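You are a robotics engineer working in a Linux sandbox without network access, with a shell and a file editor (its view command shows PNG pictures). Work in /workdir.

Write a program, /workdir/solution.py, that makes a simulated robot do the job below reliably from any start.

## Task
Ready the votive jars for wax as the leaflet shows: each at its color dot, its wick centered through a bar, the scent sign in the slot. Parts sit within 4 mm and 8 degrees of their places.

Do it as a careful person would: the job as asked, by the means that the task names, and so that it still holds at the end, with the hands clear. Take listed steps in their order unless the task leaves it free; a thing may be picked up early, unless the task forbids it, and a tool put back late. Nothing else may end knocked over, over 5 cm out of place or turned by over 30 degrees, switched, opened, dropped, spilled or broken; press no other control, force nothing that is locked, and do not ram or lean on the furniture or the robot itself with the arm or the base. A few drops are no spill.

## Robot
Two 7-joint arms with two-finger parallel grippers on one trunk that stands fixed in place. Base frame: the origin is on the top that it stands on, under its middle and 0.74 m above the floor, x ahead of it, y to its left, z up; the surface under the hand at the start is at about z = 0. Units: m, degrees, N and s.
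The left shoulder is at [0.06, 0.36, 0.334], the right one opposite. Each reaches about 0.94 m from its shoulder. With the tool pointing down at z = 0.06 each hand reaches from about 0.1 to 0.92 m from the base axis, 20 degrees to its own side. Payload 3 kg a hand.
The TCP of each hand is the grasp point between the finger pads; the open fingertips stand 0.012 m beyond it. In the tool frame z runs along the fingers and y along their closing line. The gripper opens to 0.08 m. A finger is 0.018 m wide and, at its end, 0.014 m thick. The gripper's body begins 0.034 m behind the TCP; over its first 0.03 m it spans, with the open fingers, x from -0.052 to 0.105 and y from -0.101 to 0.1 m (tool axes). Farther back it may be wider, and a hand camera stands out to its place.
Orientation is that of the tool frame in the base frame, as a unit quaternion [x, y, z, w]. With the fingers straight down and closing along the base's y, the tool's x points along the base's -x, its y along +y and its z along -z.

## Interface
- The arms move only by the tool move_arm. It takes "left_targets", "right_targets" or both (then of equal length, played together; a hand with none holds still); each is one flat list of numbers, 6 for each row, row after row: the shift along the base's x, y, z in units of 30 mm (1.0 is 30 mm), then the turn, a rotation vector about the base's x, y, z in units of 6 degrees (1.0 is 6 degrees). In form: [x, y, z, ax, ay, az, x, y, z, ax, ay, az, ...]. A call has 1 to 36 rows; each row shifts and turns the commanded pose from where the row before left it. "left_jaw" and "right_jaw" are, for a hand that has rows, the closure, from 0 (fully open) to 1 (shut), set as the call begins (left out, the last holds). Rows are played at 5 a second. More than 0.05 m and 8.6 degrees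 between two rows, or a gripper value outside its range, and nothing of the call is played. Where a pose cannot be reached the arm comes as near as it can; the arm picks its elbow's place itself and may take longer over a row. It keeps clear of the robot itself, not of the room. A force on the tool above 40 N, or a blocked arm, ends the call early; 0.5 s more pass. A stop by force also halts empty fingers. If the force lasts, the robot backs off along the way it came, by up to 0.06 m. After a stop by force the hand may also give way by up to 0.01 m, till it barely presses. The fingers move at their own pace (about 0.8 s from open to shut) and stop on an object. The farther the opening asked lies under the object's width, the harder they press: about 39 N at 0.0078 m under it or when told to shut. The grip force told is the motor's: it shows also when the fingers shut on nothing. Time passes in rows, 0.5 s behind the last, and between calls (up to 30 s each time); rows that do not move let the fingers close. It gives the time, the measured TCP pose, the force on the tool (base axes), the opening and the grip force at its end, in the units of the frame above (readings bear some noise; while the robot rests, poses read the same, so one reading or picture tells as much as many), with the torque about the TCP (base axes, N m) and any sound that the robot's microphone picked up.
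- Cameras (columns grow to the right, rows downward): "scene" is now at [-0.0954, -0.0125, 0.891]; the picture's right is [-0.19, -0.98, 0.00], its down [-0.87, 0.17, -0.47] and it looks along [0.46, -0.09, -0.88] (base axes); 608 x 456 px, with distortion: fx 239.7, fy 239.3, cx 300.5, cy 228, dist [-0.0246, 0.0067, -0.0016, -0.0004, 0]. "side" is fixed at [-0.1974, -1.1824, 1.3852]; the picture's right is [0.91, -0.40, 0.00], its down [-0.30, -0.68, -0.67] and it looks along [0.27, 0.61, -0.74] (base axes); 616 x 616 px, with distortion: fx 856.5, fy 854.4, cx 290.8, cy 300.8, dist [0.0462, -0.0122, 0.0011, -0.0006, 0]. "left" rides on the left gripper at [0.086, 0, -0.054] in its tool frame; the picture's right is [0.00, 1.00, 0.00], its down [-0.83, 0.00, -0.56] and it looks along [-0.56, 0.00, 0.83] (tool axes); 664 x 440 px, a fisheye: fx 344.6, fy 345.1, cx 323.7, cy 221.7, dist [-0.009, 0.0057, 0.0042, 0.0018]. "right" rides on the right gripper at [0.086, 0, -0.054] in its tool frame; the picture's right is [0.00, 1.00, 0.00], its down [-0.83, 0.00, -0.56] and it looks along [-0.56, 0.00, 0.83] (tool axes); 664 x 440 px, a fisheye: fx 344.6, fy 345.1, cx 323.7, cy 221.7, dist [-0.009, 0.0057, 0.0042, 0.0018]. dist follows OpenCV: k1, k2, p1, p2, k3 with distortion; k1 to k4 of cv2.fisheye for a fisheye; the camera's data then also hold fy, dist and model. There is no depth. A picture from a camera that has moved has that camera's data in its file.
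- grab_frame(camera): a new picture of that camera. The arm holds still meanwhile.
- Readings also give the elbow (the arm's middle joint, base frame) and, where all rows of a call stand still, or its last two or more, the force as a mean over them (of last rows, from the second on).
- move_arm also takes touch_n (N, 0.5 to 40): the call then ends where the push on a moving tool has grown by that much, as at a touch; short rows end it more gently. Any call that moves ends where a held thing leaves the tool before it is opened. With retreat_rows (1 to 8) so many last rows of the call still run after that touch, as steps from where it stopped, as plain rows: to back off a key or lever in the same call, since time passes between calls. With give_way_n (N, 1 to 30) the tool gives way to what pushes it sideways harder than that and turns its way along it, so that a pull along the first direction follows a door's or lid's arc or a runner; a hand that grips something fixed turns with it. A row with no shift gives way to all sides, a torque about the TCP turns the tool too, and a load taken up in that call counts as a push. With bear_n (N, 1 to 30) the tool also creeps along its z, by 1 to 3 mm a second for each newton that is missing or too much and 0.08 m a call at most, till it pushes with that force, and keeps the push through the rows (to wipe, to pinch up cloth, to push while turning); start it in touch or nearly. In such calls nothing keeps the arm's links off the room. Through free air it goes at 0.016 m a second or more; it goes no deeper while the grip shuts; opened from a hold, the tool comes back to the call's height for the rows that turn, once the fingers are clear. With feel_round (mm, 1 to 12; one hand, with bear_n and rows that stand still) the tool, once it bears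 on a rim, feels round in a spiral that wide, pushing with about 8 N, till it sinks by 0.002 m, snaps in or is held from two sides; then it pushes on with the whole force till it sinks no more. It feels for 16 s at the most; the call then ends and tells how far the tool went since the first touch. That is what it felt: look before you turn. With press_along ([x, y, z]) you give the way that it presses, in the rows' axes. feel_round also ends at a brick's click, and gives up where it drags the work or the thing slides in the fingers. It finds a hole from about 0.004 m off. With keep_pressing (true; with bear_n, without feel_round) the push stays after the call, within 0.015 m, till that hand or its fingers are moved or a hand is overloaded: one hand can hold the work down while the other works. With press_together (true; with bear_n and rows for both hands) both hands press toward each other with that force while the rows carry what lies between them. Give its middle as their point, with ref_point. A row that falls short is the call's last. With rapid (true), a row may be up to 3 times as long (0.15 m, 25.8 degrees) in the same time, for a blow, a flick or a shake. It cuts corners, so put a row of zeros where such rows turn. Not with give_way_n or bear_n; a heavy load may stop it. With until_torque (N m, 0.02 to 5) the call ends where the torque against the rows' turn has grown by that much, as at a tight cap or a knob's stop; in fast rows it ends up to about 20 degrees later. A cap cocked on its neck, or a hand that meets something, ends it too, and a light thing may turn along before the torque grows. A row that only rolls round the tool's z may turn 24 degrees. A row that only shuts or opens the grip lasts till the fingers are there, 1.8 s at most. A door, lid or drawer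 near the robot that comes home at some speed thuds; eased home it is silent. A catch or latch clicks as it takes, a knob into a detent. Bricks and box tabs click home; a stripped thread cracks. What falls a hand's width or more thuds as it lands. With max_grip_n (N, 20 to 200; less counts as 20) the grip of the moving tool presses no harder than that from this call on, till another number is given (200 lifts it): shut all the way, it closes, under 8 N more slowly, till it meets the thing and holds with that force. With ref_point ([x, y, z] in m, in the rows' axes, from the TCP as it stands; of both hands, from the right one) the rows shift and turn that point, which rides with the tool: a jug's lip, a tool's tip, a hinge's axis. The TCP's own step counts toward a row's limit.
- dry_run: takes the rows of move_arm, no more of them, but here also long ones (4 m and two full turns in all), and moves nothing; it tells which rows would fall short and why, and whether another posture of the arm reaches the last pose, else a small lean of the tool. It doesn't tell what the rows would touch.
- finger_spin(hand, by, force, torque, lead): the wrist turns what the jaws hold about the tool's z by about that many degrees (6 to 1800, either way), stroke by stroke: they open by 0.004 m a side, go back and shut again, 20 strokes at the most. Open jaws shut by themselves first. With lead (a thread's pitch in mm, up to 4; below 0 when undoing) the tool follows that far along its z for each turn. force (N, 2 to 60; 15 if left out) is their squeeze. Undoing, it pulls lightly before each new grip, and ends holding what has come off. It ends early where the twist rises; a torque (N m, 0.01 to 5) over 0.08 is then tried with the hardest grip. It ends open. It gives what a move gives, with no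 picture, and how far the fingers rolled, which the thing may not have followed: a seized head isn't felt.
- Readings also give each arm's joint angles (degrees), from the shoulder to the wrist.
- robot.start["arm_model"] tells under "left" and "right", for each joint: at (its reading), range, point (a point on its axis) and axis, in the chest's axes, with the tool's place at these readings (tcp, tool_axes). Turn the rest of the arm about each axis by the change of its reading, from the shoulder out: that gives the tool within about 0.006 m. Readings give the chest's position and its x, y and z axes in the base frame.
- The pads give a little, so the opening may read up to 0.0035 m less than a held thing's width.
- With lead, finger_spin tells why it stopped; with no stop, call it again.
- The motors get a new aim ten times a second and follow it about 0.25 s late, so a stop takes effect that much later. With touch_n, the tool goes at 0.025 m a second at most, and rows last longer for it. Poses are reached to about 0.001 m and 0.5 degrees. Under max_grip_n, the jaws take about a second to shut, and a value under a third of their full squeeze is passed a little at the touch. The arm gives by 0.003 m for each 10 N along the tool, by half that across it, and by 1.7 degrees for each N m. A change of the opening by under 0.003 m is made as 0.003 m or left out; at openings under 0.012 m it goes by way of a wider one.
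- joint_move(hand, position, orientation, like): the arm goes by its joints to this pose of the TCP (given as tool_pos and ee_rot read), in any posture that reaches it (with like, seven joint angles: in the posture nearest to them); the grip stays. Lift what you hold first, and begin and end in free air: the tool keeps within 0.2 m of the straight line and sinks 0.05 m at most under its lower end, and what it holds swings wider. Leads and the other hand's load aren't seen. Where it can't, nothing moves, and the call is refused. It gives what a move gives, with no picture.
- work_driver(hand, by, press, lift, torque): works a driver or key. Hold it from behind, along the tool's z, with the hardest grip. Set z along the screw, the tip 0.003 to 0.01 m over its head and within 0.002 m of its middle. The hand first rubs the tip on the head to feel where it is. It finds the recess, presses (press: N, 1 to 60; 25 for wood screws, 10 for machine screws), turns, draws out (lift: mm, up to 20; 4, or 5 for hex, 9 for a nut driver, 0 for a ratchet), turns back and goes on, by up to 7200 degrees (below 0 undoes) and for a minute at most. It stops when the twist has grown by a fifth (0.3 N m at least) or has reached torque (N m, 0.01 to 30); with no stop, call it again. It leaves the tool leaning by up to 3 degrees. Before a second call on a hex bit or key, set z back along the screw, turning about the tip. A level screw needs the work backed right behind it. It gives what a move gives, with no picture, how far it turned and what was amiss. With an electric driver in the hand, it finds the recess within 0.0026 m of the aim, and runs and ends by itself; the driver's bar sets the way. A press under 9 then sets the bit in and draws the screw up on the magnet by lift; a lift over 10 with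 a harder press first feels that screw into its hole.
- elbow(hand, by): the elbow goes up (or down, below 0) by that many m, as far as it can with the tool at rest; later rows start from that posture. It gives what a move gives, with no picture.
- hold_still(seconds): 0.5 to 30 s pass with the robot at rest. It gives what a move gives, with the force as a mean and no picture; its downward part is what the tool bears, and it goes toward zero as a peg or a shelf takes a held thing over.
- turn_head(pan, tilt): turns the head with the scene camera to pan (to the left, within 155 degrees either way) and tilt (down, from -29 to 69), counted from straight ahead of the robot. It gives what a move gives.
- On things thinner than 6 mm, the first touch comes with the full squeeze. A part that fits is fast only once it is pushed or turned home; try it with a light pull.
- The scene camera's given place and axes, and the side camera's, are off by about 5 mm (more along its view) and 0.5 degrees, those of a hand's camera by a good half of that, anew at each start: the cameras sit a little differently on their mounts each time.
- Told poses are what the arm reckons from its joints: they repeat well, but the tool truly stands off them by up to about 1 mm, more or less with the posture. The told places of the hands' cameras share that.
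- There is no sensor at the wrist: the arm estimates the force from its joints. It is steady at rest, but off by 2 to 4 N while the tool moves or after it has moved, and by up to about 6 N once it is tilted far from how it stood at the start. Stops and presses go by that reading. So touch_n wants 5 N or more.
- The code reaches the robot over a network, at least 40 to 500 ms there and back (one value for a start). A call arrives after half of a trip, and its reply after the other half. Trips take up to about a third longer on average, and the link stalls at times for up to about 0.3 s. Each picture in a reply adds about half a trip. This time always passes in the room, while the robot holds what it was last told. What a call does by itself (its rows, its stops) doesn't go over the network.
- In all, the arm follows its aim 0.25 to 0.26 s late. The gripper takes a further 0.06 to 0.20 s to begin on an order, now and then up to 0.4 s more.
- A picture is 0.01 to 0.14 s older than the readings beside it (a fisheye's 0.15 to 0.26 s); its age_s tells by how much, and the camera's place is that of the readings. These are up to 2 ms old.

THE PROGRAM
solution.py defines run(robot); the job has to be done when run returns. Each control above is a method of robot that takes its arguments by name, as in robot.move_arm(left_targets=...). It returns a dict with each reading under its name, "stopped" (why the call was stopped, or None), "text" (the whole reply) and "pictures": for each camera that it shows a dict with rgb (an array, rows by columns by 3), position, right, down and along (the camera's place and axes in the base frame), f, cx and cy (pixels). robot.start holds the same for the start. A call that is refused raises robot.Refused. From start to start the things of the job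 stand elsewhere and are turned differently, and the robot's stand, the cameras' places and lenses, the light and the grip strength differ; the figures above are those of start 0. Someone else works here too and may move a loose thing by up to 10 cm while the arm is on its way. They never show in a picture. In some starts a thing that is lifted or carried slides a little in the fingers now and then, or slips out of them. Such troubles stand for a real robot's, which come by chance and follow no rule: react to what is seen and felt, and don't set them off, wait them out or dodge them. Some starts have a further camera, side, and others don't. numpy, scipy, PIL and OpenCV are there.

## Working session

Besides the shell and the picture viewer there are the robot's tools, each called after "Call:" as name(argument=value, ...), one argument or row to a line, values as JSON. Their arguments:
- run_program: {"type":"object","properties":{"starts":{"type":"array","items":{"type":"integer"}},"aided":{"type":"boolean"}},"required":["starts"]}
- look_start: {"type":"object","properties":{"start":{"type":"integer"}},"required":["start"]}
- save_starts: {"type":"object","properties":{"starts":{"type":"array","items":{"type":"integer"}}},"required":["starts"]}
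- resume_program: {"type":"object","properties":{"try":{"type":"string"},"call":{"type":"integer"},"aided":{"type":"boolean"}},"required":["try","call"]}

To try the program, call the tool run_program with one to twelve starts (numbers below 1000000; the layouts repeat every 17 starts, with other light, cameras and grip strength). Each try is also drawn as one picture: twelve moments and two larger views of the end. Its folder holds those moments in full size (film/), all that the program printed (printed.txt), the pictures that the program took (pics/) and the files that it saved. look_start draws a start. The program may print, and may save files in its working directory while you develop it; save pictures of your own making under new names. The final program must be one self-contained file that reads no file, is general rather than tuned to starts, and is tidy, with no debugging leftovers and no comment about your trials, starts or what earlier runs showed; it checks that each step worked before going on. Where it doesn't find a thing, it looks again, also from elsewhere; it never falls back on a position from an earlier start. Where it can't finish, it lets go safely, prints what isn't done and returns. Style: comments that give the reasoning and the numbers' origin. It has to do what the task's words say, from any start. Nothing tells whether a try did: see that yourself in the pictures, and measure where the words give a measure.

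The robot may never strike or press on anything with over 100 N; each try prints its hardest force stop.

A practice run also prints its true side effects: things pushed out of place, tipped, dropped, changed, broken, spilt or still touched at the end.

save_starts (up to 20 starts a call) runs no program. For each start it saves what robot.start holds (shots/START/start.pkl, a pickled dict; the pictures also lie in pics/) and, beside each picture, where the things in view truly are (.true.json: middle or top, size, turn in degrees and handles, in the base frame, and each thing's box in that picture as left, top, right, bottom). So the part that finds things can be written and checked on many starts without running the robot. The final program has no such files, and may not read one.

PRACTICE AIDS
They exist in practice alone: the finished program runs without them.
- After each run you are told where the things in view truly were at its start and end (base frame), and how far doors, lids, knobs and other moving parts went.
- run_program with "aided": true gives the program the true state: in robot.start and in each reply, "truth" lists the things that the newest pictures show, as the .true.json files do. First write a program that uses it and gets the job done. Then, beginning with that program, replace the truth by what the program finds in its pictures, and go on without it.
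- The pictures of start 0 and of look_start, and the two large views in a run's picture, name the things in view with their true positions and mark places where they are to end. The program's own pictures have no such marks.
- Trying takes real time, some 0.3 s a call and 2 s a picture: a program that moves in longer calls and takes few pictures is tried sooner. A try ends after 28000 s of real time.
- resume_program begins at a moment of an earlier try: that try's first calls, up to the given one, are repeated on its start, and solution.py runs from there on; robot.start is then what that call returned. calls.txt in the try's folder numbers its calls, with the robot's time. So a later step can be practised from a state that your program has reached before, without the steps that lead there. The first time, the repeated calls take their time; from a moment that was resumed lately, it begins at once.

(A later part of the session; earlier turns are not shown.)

```bash
cd /workdir; cat src/10_geometry.py src/20_robot_shape.py src/30_shapes.py
```

```text
"""Readies three votive jars for wax: jars, wicks, bars and the scent sign, in the leaflet's order.

The hands' cameras survey the table and are trued up on the tray. Each part is found by its colour
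and located by fitting its outline to edges. One move at a time is then planned against solids
that stand for the robot and the room. A part is looked at before it is gripped, in the fingers,
and after it is put down; what has been moved or has fallen is sought anew and the plan is redone.
"""

import collections
import contextlib
import copy
import functools
import itertools
import math

import cv2
import numpy as np
from scipy.sparse.csgraph import dijkstra
from scipy.spatial.transform import Rotation


# ----------------------------------------------------------------------------
# Poses and solids. A pose is a 4 x 4 matrix; lengths are in m, angles in degrees.
# ----------------------------------------------------------------------------

def pose_of(position=(0, 0, 0), axes=np.eye(3)):
    pose = np.eye(4)
    pose[:3, :3], pose[:3, 3] = axes, position
    return pose


def shift(x=0.0, y=0.0, z=0.0):
    return pose_of((x, y, z))


def turn(axis, degrees):
    return pose_of(axes=Rotation.from_euler(axis, degrees, degrees=True).as_matrix())


def nudge(step):
    """The pose for a shift (first three numbers) and a rotation vector in radians."""
    return pose_of(step[:3], cv2.Rodrigues(np.array(step[3:6], float))[0])


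def inverse(pose):
    return np.linalg.inv(pose)


def apply(pose, points):
    """Points through one pose, or through each of a stack of poses."""
    points = np.asarray(points, float)
    if pose.ndim == 2:
        return points @ pose[:3, :3].T + pose[:3, 3]
    return points @ pose[:, :3, :3].transpose(0, 2, 1) + pose[:, None, :3, 3]


def norm(vectors):
    return np.sqrt(np.einsum("...i,...i", vectors, vectors))


def unit(vectors):
    return vectors / (norm(vectors)[..., None] + 1e-12)


def wrap(degrees, period=360):
    return (degrees + period / 2) % period - period / 2


def heading(vector):
    return math.degrees(math.atan2(vector[1], vector[0]))


def angle_between(a, b):
    return math.degrees(math.acos(np.clip(unit(a) @ unit(b), -1, 1)))


def apart(a, b):
    """Distance and angle between two poses."""
    cosine = (np.trace(a[:3, :3].T @ b[:3, :3]) - 1) / 2
    return norm(a[:3, 3] - b[:3, 3]), math.degrees(math.acos(np.clip(cosine, -1, 1)))


def ring(count):
    """Unit vectors round the z axis."""
    angles = np.arange(count) * 2 * np.pi / count
    return np.stack([np.cos(angles), np.sin(angles), 0 * angles], 1)


class Solid:
    """A box, or with is_round a cylinder along z, grown all round by pad."""

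    def __init__(self, pose, half, is_round=False, pad=0.0, samples=None):
        self.pose, self.half = pose, np.array(half, float)
        self.is_round, self.pad = is_round, pad
        self.radius = norm(self.half[1:] if is_round else self.half) + pad
        self.samples = self._edge_samples() if samples is None else samples

    def _edge_samples(self):
        # Convex bodies first meet with an edge or a corner, so edge points stand
        # for the whole. Walls and table need none: the hand's own edges meet them.
        if self.half.max() > 0.5:
            return np.zeros((0, 3))
        ticks = [np.linspace(-h, h, 1 + math.ceil(2 * h / 0.008)) for h in self.half]
        if self.is_round:
            rim = ring(max(1, round(2 * np.pi * self.half[0] / 0.008))) * self.half
            return np.vstack([rim + (0, 0, z) for z in (-self.half[2], self.half[2])]
                             + [[(0, 0, z) for z in ticks[2]]])
        grid = np.stack(np.meshgrid(*ticks), -1).reshape(-1, 3)
        return grid[(np.abs(grid) >= self.half - 1e-9).sum(1) >= 2]

    def at(self, pose, pad=0.0):
        return Solid(pose @ self.pose, self.half, self.is_round, self.pad + pad, self.samples)

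    def local_distance(self, points):
        x, y, z = np.moveaxis(points, -1, 0)
        if self.is_round:
            overs = [np.sqrt(x * x + y * y) - self.half[0], np.abs(z) - self.half[2]]
        else:
            overs = [np.abs(along) - half for along, half in zip((x, y, z), self.half)]
        outside = np.sqrt(sum(np.maximum(over, 0) ** 2 for over in overs))
        return outside + np.minimum(functools.reduce(np.maximum, overs), 0) - self.pad

    def distance(self, points):
        """Signed distance of points from the surface."""
        return self.local_distance((points - self.pose[:3, 3]) @ self.pose[:3, :3])

    def blocks(self, eye, points):
        """Whether the solid lies on the line from the eye to each point."""
        start = (eye - self.pose[:3, 3]) @ self.pose[:3, :3]
        rays = (points - eye) @ self.pose[:3, :3] + 1e-12
        half = np.maximum(self.half + self.pad, 0)
        crossings = np.stack([(-half - start) / rays, (half - start) / rays])
        enter, leave = crossings.min(0).max(1), crossings.max(0).min(1)
        if self.is_round:
            square = (rays[:, :2] ** 2).sum(1)
            nearest = -rays[:, :2] @ start[:2] / square
            chord = nearest ** 2 - (start[:2] @ start[:2] - half[0] ** 2) / square
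            root = np.sqrt(np.maximum(chord, 0))
            enter, leave = np.maximum(enter, nearest - root), np.minimum(leave, nearest + root)
        return np.maximum(enter, 0) < np.minimum(leave, 1)


def box(xs, ys, zs):
    low, high = np.sort([xs, ys, zs], axis=1).T
    return Solid(shift(*(low + high) / 2), (high - low) / 2)


def cylinder(radius, zs):
    return Solid(shift(z=sum(zs) / 2), (radius, radius, abs(zs[1] - zs[0]) / 2), True)


def capsule(start, end, radius):
    start, end = np.array(start, float), np.array(end, float)
    along = unit(end - start)
    across = unit(np.cross(along, np.eye(3)[np.argmin(np.abs(along))]))
    axes = np.stack([across, np.cross(along, across), along], 1)
    return Solid(pose_of((start + end) / 2, axes), (0, 0, norm(end - start) / 2), True, radius)


def placed(solids, pose, pad=0.0):
    return [solid.at(pose, pad) for solid in solids]


def hidden_from(eye, points, solids):
    result = np.zeros(len(points), bool)
    centres = np.reshape([solid.pose[:3, 3] for solid in solids], (-1, 3)) - eye
    aside = norm(centres) ** 2 - (unit(points - eye) @ centres.T).max(0, initial=0) ** 2
    for solid, square in zip(solids, aside):
        if square < (solid.radius + abs(solid.pad)) ** 2:
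            result |= solid.blocks(eye, points)
    return result


def clearance(poses, carried, obstacles, enough):
    """For each pose, the gap (told up to enough) between carried solids and obstacles."""
    gaps = np.full(len(poses), enough)
    extent = max(norm(solid.pose[:3, 3]) + solid.radius for solid in carried) + enough
    obstacles = [each for each in obstacles if (each.distance(poses[:, :3, 3]) < extent).any()]
    for solid in carried:
        frames = poses @ solid.pose
        for obstacle in obstacles:
            near = np.flatnonzero(obstacle.distance(frames[:, :3, 3]) - solid.radius < gaps)
            near = near[gaps[near] > -0.01]
            if not len(near):
                continue
            relative = inverse(obstacle.pose) @ frames[near]
            gap = obstacle.local_distance(apply(relative, solid.samples)).min(1) - solid.pad
            if len(obstacle.samples):
                theirs = (obstacle.samples - relative[:, None, :3, 3]) @ relative[:, :3, :3]
                gap = np.minimum(gap, solid.local_distance(theirs).min(1) - obstacle.pad)
            gaps[near] = np.minimum(gaps[near], gap)
    return gaps


# ----------------------------------------------------------------------------
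# The robot's shape and reach
# ----------------------------------------------------------------------------

HANDS = ("left", "right")
FULL_OPENING = 0.08
FINGERTIP = 0.012                       # beyond the TCP
TOOL_DOWN = np.diag([-1.0, 1.0, -1.0])  # fingers down, closing along the base's y
# The hand camera's nominal mount: it looks 34 degrees off the fingers' direction.
CAMERA_MOUNT = shift(0.086, 0, -0.054) @ turn("y", -34.2) @ turn("z", 90)

# Outlines within the given envelope of the gripper, as one hand's camera shows the other.
HAND_BODY = [
    box((-0.020, 0.020), (-0.094, 0.094), (-0.042, -0.034)),
    box((-0.025, 0.025), (-0.102, 0.102), (-0.062, -0.040)),
    box((-0.032, 0.032), (-0.102, 0.102), (-0.105, -0.060)),
    box((-0.053, -0.020), (-0.018, 0.018), (-0.090, -0.039)),   # block on its back
    box((0.070, 0.110), (-0.015, 0.015), (-0.088, -0.043)),     # camera
    box((0.030, 0.080), (-0.010, 0.010), (-0.100, -0.062)),     # camera bracket
    capsule((0, 0, -0.135), (0, 0, -0.240), 0.052),             # last link
]
FINGER = [box((-0.009, 0.009), (0, 0.014), (-0.006, FINGERTIP)),
          box((-0.010, 0.010), (0.002, 0.020), (-0.016, -0.006)),
          box((-0.0105, 0.0105), (0.006, 0.027), (-0.034, -0.016))]
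# The head's post: its foot, the plate on that, and the pole that leans back.
HEAD_POST = [cylinder(0.05, (0, 0.09)), box((-0.10, 0.08), (-0.028, 0.028), (0.085, 0.115)),
             capsule((-0.01, 0, 0.1), (-0.165, 0, 0.85), 0.028)]


def fingers(opening):
    return [solid.at(turn("z", side) @ shift(y=opening / 2))
            for solid in FINGER for side in (0, 180)]


def share_in_view(points, opening):
    """The share of these points (tool frame) that the hand's camera sees past the fingers."""
    local = apply(inverse(CAMERA_MOUNT), points)
    # The picture reaches 36 degrees above and below the camera's axis.
    inside = np.abs(local[:, 1]) < 0.72 * local[:, 2]
    screens = placed(fingers(opening), np.eye(4), 0.002)
    return np.mean(inside & ~hidden_from(CAMERA_MOUNT[:3, 3], points, screens))


def tool_poses(states):
    """Poses from rows of (x, y, z, yaw, pitch, roll).

    All angles zero is fingers down with the camera toward the robot. Pitch turns
    about the closing line; above zero it lifts the camera over the fingertips.
    """
    states = np.atleast_2d(states)
    poses = np.tile(np.eye(4), (len(states), 1, 1))
    angles = states[:, 3:] * (1, 1, -1)
    poses[:, :3, :3] = Rotation.from_euler("ZYX", angles, degrees=True).as_matrix() @ TOOL_DOWN
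    poses[:, :3, 3] = states[:, :3]
    return poses


def states_of(poses):
    poses = poses.reshape(-1, 4, 4)
    angles = Rotation.from_matrix(poses[:, :3, :3] @ TOOL_DOWN).as_euler("ZYX", degrees=True)
    return np.hstack([poses[:, :3, 3], angles * (1, 1, -1)])


class ArmModel:
    """Where an arm's links are: as its joints read, or for a planned pose of the tool."""

    # From the joints' places in arm_model: shoulder to elbow, elbow to wrist, and
    # the last joint's offset from the wrist, beside and along the tool.
    UPPER, FORE, BESIDE, ALONG = 0.3266, 0.3928, 0.088, 0.207
    # The elbow's range leaves 0.213 to 0.719 m between shoulder and wrist.
    SPAN = (0.232, 0.695)

    def __init__(self, model, chest):
        self.model, self.chest = model, np.array(chest)
        self.shoulder = self.chest + model["point"][1]
        # The last joint's range, as a turn of the tool against the arm's plane.
        sense = -np.array(model["axis"][6]) @ np.array(model["tool_axes"][2])
        low, high = np.sort(np.sign(sense) * np.array(model["range"][6]))
        self.twist_range = max(low + 12, -170), min(high - 12, 170)
        foot = shift(*self.shoulder[:2])
        self.pedestal = placed([cylinder(0.074, (0, 0.06)), cylinder(0.062, (0.06, 0.30)),
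                                box((-0.155, 0.01), (-0.095, 0.095), (0, 0.10))], foot)
        # The shoulder turns with the arm; its x points the way that the arm reaches.
        self.shoulder_solids = [capsule((0, -0.065, 0), (0, 0.065, 0), 0.066),
                                capsule((0, -0.035, -0.07), (0, 0.035, -0.07), 0.062)]

    def links(self, angles):
        """Solids round the links from shoulder to wrist at these joint readings."""
        pose, points, axes = shift(*self.chest), [], []
        for angle, at, point, axis in zip(angles, self.model["at"], self.model["point"],
                                          self.model["axis"]):
            points.append(apply(pose, point))
            axes.append(pose[:3, :3] @ axis)
            spin = nudge(np.r_[0, 0, 0, np.radians(angle - at) * np.array(axis)])
            pose = pose @ shift(*point) @ spin @ shift(*-np.array(point))
        solids = [capsule(points[i] - 0.065 * axes[i], points[i] + 0.065 * axes[i], 0.064)
                  for i in (1, 3, 5)]
        return solids + [capsule(points[1], points[2], 0.068), capsule(points[2], points[3], 0.068),
                         capsule(points[3], points[5], 0.075),
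                         capsule(points[1] - (0, 0, 0.07), points[1], 0.09)]

    def posture(self, poses):
        """The elbow-up posture that the arm prefers, for each of a stack of tool poses."""
        along = poses[:, :3, 2]
        joint = poses[:, :3, 3] - self.ALONG * along - self.shoulder
        fore = unit(joint * (1, 1, 0)) + (0, 0, -0.6)
        for _ in range(12):
            # The wrist's offset lies in the plane of the forearm and the tool.
            beside = unit(fore - along * (fore * along).sum(1, keepdims=True))
            wrist = joint - self.BESIDE * beside
            span = norm(wrist)
            outward = unit(wrist * (1, 1, 0))
            cosine = (self.UPPER ** 2 + span ** 2 - self.FORE ** 2) / (2 * self.UPPER * span)
            rise = np.arcsin(wrist[:, 2] / span) + np.arccos(np.clip(cosine, -1, 1))
            elbow = self.UPPER * (outward * np.cos(rise)[:, None]
                                  + np.outer(np.sin(rise), (0, 0, 1)))
            # The forearm's own axis passes 12 degrees above the line from the elbow.
            slope = np.arctan2((wrist - elbow)[:, 2], ((wrist - elbow) * outward).sum(1)) - 0.212
            fore = outward * np.cos(slope)[:, None] + np.outer(np.sin(slope), (0, 0, 1))
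        sideways = np.cross((0, 0, 1), outward)
        hinge = np.cross(beside, along)
        bend = np.degrees(np.arccos(np.clip((fore * along).sum(1), -1, 1)))
        roll = np.degrees(np.arccos(np.clip((hinge * sideways).sum(1), -1, 1)))
        twist = np.degrees(np.arctan2((beside * poses[:, :3, 1]).sum(1) * -1,
                                      (beside * poses[:, :3, 0]).sum(1) * -1))
        # Ease: 0 at a limit, 1 well inside all of them. A straight wrist is singular.
        ease = np.minimum.reduce([
            (span - self.SPAN[0]) / 0.05, (self.SPAN[1] - span) / 0.05, (bend - 18) / 15,
            (135 - bend) / 20, (115 - roll) / 35, (norm(wrist[:, :2]) - 0.12) / 0.06,
            (twist - self.twist_range[0]) / 25, (self.twist_range[1] - twist) / 25])
        balls = [(wrist + side * hinge, 0.056) for side in (-0.06, 0, 0.06)]
        balls += [(wrist + (elbow - wrist) * share, 0.07) for share in (0.25, 0.5, 0.75)]
        balls += [(elbow + side * sideways, 0.066) for side in (-0.065, 0.065)]
        return dict(ease=np.minimum(ease, 1), outward=outward, sideways=sideways,
                    centres=np.stack([c for c, _ in balls], 1) + self.shoulder,
                    radii=np.array([r for _, r in balls]))

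    def room(self, poses, obstacles, enough):
        """The ease of each pose, and the arm's gap from obstacles and its own pedestal."""
        posture = self.posture(poses)
        gaps = np.full(len(poses), enough)
        for obstacle in obstacles + self.pedestal:
            gaps = np.minimum(gaps, (obstacle.distance(posture["centres"])
                                     - posture["radii"]).min(1))
        frames = np.tile(shift(*self.shoulder), (len(poses), 1, 1))
        frames[:, :3, 0], frames[:, :3, 1] = posture["outward"], posture["sideways"]
        own = clearance(inverse(frames) @ poses, HAND_BODY, self.shoulder_solids, enough)
        return posture["ease"], np.minimum(gaps, own)


# ----------------------------------------------------------------------------
# The things' shapes, measured from close pictures. Each has its origin under its middle.
# ----------------------------------------------------------------------------

COLOURS = ("amber", "green", "blue")
TRAY_TOP, RECESS_FLOOR, RECESS_SPACING = 0.022, 0.010, 0.100
DOT_X, SLOT_X, SLOT_FLOOR = -0.0413, 0.0583, 0.010     # from the recesses, away from the robot
JAR_RADIUS, JAR_HEIGHT, JAR_FLOOR = 0.027, 0.062, 0.008
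WICK_HEIGHT, WICK_RADIUS, TAB_RADIUS = 0.090, 0.0016, 0.010
BAR_LENGTH, BAR_WIDTH, BAR_HEIGHT, BAR_NOTCH = 0.084, 0.018, 0.014, 0.004
SIGN_LENGTH, SIGN_THICKNESS, SIGN_HEIGHT, SIGN_IN_BLOCK = 0.080, 0.005, 0.060, 0.008
SIGN_FACING = turn("z", -90)                            # as it stands in the slot
UP = np.array([0.0, 0.0, 1.0])

# An outline is a stack of edge points, each with these six rows. An edge shows where just
# one of its two faces looks at the camera. The thing's colour is expected at INSET inside it.
POINT, TANGENT, FACE, OTHER_FACE, OUTWARD, INSET = range(6)


def rectangle(xs, ys):
    return np.array([(xs[i], ys[j], 0) for i, j in ((0, 0), (1, 0), (1, 1), (0, 1))], float)


def border(corners, spacing):
    """Points along a counterclockwise polygon, with its direction and outward normal."""
    for start, end in zip(corners, np.roll(corners, -1, 0)):
        count, along = math.ceil(norm(end - start) / spacing), unit(end - start)
        for share in (np.arange(count) + 0.5) / count:
            yield start + share * (end - start), along, np.cross(along, UP)


def prism(corners, zs, spacing, inset):
    edges = [(point + z * UP, along, side, cap, side + cap, inset * UP)
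             for point, along, side in border(corners, spacing)
             for z, cap in zip(zs, (-UP, UP))]
    sides = np.cross(unit(np.roll(corners, -1, 0) - corners), UP)
    count = int((zs[1] - zs[0]) / spacing)
    edges += [(corner + (zs[0] + (zs[1] - zs[0]) * (i + 0.5) / count) * UP, UP, before, after,
               before + after, inset * UP)
              for corner, before, after in zip(corners, np.roll(sides, 1, 0), sides)
              for i in range(count)]
    return np.array(edges)


def mark(corners, z, spacing, inset):
    """The border of a hole or a print in a face that looks up."""
    return np.array([(point + z * UP, along, UP, 0 * UP, -side, inset * UP)
                     for point, along, side in border(corners, spacing)])


def moved(outline, pose):
    result = outline.copy()
    result[:, :INSET] = outline[:, :INSET] @ pose[:3, :3].T
    result[:, POINT] += pose[:3, 3]
    return result


# A way of lying on the table: the pose, the turn after which it looks the same (0: any),
# how many regrips it is from the usual way, and a point that then shows the thing's colour.
Rest = collections.namedtuple("Rest", "pose period steps spot", defaults=[0, None])
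# A way of holding: the tool's pose in the thing's frame, the width held, and a cost.
Grip = collections.namedtuple("Grip", "pose width cost")
PAD = np.array([(x, 0, z) for x in np.linspace(-0.008, 0.008, 17)
                for z in np.linspace(-0.005, 0.011, 17)])


class Shape:
    """What room a kind of thing takes, what it looks like, and how it lies and is held.

    It is sought at patches of spot_colour that are at most spot_size across. Turned about
    its z by any multiple of symmetry (degrees), it is the same thing.
    """

    def __init__(self, name, colour, solids, outline, rests=(), spot_size=0.0, symmetry=360,
                 spot_colour=None):
        self.name, self.colour, self.solids = name, colour, solids
        self.outline = np.concatenate(outline)
        self.middle = solids[0].pose[:3, 3]
        self.rests = [rest._replace(spot=apply(rest.pose, rest.spot or self.middle))
                      for rest in rests]
        self.spot_size, self.spot_colour = spot_size, spot_colour or colour
        self.is_round = symmetry < 90
        self.spins = np.array([turn("z", angle) for angle in range(0, 360, symmetry)])
        self.spin_costs = np.zeros(len(self.spins))
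        self.grips = []

    def add_grips(self, frame, width, cost, backs, step=15):
        """Grips that close along the frame's y, coming from all round it.

        The TCP stays back from the frame's origin by one of backs. A grip costs the more, the
        less the pads cover, the more it leans from the upright, and the less the camera sees.
        """
        grips = []
        for angle, back in itertools.product(range(step - 180, 181, step), backs):
            pose = frame @ turn("y", angle) @ pose_of(axes=TOOL_DOWN) @ shift(z=-back)
            pad = apply(pose, PAD)
            cover = np.mean(np.min([solid.distance(pad) for solid in self.solids], 0) < 0)
            if cover and clearance(pose[None], HAND_BODY, self.solids, 0.01)[0] > 0.004:
                shown = share_in_view(apply(inverse(pose), self.outline[::4, POINT]), width)
                grips.append((pose, cover, cost + (min(abs(angle), 90) / 60) ** 2
                              + 3 * max(0, 0.5 - shown)))
        most = max(cover for _, cover, _ in grips)
        self.grips += [Grip(pose, width, price + 0.6 * (1 - cover / most))
                       for pose, cover, price in grips if cover > 0.22 * most]

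    def nearest(self, pose, reference):
        """Of the poses that are the same thing, the one turned least from the reference."""
        relative = pose[:3, :3].T @ reference[:3, :3]
        angle = heading((relative[0, 0] + relative[1, 1], relative[1, 0] - relative[0, 1]))
        step = 360 / len(self.spins)
        return pose @ turn("z", angle if self.is_round else step * round(angle / step))

    def error(self, pose, goal):
        """Distance of the middle and angle between two poses of it."""
        return (norm(apply(pose, self.middle) - apply(goal, self.middle)),
                apart(pose, self.nearest(goal, pose))[1])

    def rest_of(self, pose):
        """The way of lying that is nearest to a pose, told by how its axes stand to the upright."""
        def unlikeness(rest):
            sides = 0 if self.is_round else norm(np.abs(pose[2, :2]) - np.abs(rest.pose[2, :2]))
            return sides + abs(pose[2, 2] - rest.pose[2, 2]) + rest.steps * 1e-3

        return min(self.rests, key=unlikeness)


def jar_shape(colour):
    # The glass looks grey toward its outline, so its colour is sought well inside.
    # Its rim is a lighter ring, whose two borders are edges without a change of colour.
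    outline = [prism(ring(36) * JAR_RADIUS, (0, JAR_HEIGHT), 0.008, 0.008),
               mark(ring(36) * JAR_RADIUS, JAR_HEIGHT, 1, 0),
               mark(ring(36) * 0.024, JAR_HEIGHT, 1, 0)]
    rests = [Rest(np.eye(4), 0), Rest(shift(z=JAR_RADIUS) @ turn("y", 90), 360, 1),
             Rest(shift(z=JAR_HEIGHT) @ turn("y", 180), 0, 2)]
    jar = Shape(f"{colour} jar", colour, [cylinder(JAR_RADIUS, (0, JAR_HEIGHT))], outline,
                rests, 0.075, 15)
    jar.add_grips(shift(z=JAR_HEIGHT - 0.012), 2 * JAR_RADIUS, 0, [0])
    jar.add_grips(shift(z=0.012), 2 * JAR_RADIUS, 0.5, [0])
    return jar


def wick_shape():
    # The stem's foot is hidden in a collar on the tab.
    stem = prism(ring(10) * WICK_RADIUS, (0.008, WICK_HEIGHT), 0.005, WICK_RADIUS)
    outline = [stem[stem[:, POINT, 2] > 0.009], prism(ring(20) * TAB_RADIUS, (0, 0.001), 1, 0.003)]
    # Lying, it rests on its tab's rim and its tip.
    lean = math.degrees(math.asin((TAB_RADIUS - WICK_RADIUS) / WICK_HEIGHT))
    rests = [Rest(np.eye(4), 0, 0, (0, 0, 0)),
             Rest(shift(z=TAB_RADIUS) @ turn("y", 90 + lean), 360, 1)]
    solids = [cylinder(WICK_RADIUS, (0, WICK_HEIGHT)), cylinder(TAB_RADIUS, (0, 0.001))]
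    wick = Shape("wick", "pale", solids, outline, rests, 0.03, 15)
    wick.add_grips(shift(z=WICK_HEIGHT - 0.009), 2 * WICK_RADIUS, 0, [0])
    # A lying wick is 3 to 8 mm off the table, so only the fingers' very ends get round it.
    for z, cost in ((0.048, 1), (0.024, 1.5), (0.068, 1.5)):
        wick.add_grips(shift(z=z), 2 * WICK_RADIUS, cost, np.arange(0.009, 0.016, 0.0015), step=10)
    return wick


def bar_shape():
    half, foot, notch = BAR_LENGTH / 2, 0.030, 0.0275
    profile = np.array([(-half, 0), (-foot, 0), (-notch, BAR_NOTCH), (notch, BAR_NOTCH),
                        (foot, 0), (half, 0), (half, BAR_HEIGHT), (-half, BAR_HEIGHT)])
    body = prism(np.pad(profile, ((0, 0), (0, 1))), (-BAR_WIDTH / 2, BAR_WIDTH / 2), 0.0045, 0.004)
    # The hole is 5 mm wide on top, and sunk to 12 mm underneath.
    outline = [moved(body, turn("x", 90)), mark(ring(12) * 0.0025, BAR_HEIGHT, 1, 0.002),
               moved(mark(ring(16) * 0.006, -BAR_NOTCH, 1, 0.002), turn("x", 180))]
    rests = [Rest(np.eye(4), 180), Rest(shift(z=half) @ turn("y", 90), 360, 1),
             Rest(shift(z=BAR_WIDTH / 2) @ turn("x", 90), 360, 2),
             Rest(shift(z=BAR_HEIGHT) @ turn("x", 180), 180, 2)]
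    ys = (-BAR_WIDTH / 2, BAR_WIDTH / 2)
    solids = [box((-half, half), ys, (BAR_NOTCH, BAR_HEIGHT))]
    solids += [box((side * foot, side * half), ys, (0, BAR_NOTCH)) for side in (-1, 1)]
    bar = Shape("bar", "tan", solids, outline, rests, 0.045, 180)
    for x in (0, -0.014, 0.014, -0.026, 0.026, -0.036, 0.036):
        # Held by its top 4 mm only, it has little to spare if it slides.
        for cost, backs in ((0, [0.004, 0.0095]), (0.9, [0.0125])):
            bar.add_grips(shift(x, 0, 0.009), BAR_WIDTH, cost + 15 * abs(x), backs)
    for x, side in itertools.product((-0.034, 0.034), (-90, 90)):
        bar.add_grips(shift(x, 0, BAR_HEIGHT / 2) @ turn("x", side), BAR_HEIGHT, 1, [0.003, 0.008])
    return bar


def plain_box(name, colour, size, spacing, inset, spot_size, other_rests=()):
    xs, ys, zs = (-size[0] / 2, size[0] / 2), (-size[1] / 2, size[1] / 2), (0, size[2])
    return Shape(name, colour, [box(xs, ys, zs)], [prism(rectangle(xs, ys), zs, spacing, inset)],
                 [Rest(np.eye(4), 180), *other_rests], spot_size, 180)


def sign_shape():
    fallen = [Rest(shift(z=SIGN_LENGTH / 2) @ turn("y", 90), 360, 1),
              Rest(shift(z=SIGN_THICKNESS / 2) @ turn("x", -90), 180, 2),
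              Rest(shift(z=SIGN_HEIGHT) @ turn("y", 180), 180, 2)]
    sign = plain_box("sign", "dark", (SIGN_LENGTH, SIGN_THICKNESS, SIGN_HEIGHT), 0.004, 0.002, 0.08,
                     fallen)
    # Both faces bear the print. Still, the one that was in front stays there if that is easy.
    sign.spin_costs[1] = 1.2
    # The hand's camera has it edge-on. Only its short edges then tell where it is, so these
    # get more points, and a grip costs more if it doesn't show one of the lower two.
    short = sign.outline[np.abs(sign.outline[:, TANGENT, 1]) > 0.9]
    sign.outline = np.vstack([sign.outline] + [moved(short, shift(y=y)) for y in (-4e-4, 4e-4)])
    for x in (0, -0.022, 0.022, -0.031, 0.031):
        sign.add_grips(shift(x, 0, SIGN_HEIGHT), SIGN_THICKNESS, 10 * abs(x),
                       [-0.003, 0.001, 0.004])
    for index, grip in enumerate(sign.grips):
        foot = (math.copysign(SIGN_LENGTH / 2, grip.pose[0, 0]), 0, 0)
        beyond = (grip.pose @ CAMERA_MOUNT)[0, 3] / foot[0] > 1.4
        if not (beyond and share_in_view(apply(inverse(grip.pose), [foot]), grip.width)):
            sign.grips[index] = grip._replace(cost=grip.cost + 1.2)
    # Lying flat, it is taken across its long edges with the fingers' very ends.
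    for x, side in itertools.product((0.018, 0.03), (-90, 90)):
        sign.add_grips(shift(x, 0, SIGN_HEIGHT / 2) @ turn("x", side), SIGN_HEIGHT, 1.5,
                       np.arange(0.0105, 0.015, 0.001), step=10)
    return sign


def tray_shape():
    xs, ys = (-0.0522, 0.0747), (-0.150, 0.150)
    body = prism(rectangle(xs, ys), (0, TRAY_TOP), 0.008, 0.004)
    # The foot's edge lies in the tray's own shadow; only the top's edges are sharp.
    outline = [body[body[:, OTHER_FACE, 2] > 0.5],
               mark(rectangle((SLOT_X - 0.00315, SLOT_X + 0.00315), (-0.041, 0.041)),
                    TRAY_TOP, 0.005, 0.003)]
    outline += [mark(ring(16) * 0.007 + (DOT_X, i * RECESS_SPACING, 0), TRAY_TOP, 1, 0.002)
                for i in (-1, 0, 1)]
    lugs = box((-0.011, 0.011), (-0.169, 0.169), (0, 0.005))
    return Shape("tray", "cream", [box(xs, ys, (0, TRAY_TOP)), lugs], outline,
                 [Rest(np.eye(4), 360, 0, (DOT_X, 0, TRAY_TOP))], 0.02, spot_colour="dot")


def leaflet_shape():
    """A board that leans back at 60 degrees from its origin, on a foot and a prop."""
    lean, xs, ys = turn("y", -60.2), (0, 0.305), (-0.21, 0.21)
    board = prism(rectangle(xs, ys), (-0.004, 0), 0.015, 0.004)
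    solids = [box(xs, ys, (-0.05, 0)).at(lean), box((0.002, 0.195), ys, (0, 0.006)),
              box((0.1, 0.195), ys, (0, 0.17))]
    return Shape("leaflet", "cream", solids, [moved(board[board[:, OTHER_FACE, 2] > 0.5], lean)])


JARS = {colour: jar_shape(colour) for colour in COLOURS}
JAR_WALL = [box((0.024, JAR_RADIUS), (-0.008, 0.008), (0, JAR_HEIGHT)).at(turn("z", angle))
            for angle in range(0, 360, 30)]
WICK, BAR, SIGN = wick_shape(), bar_shape(), sign_shape()
TRAY, LEAFLET = tray_shape(), leaflet_shape()
BLOCK = plain_box("sign block", "tan", (0.094, 0.032, 0.026), 0.005, 0.004, 0.06)
WAX_BOX = plain_box("wax box", "tan", (0.16, 0.10, 0.14), 0.012, 0.006, 0.2)
TIN = Shape("oil tin", "olive", [cylinder(0.035, (0, 0.11))],
            [prism(ring(24) * 0.035, (0, 0.11), 0.01, 0.016)], [Rest(np.eye(4), 0)], 0.1)
```

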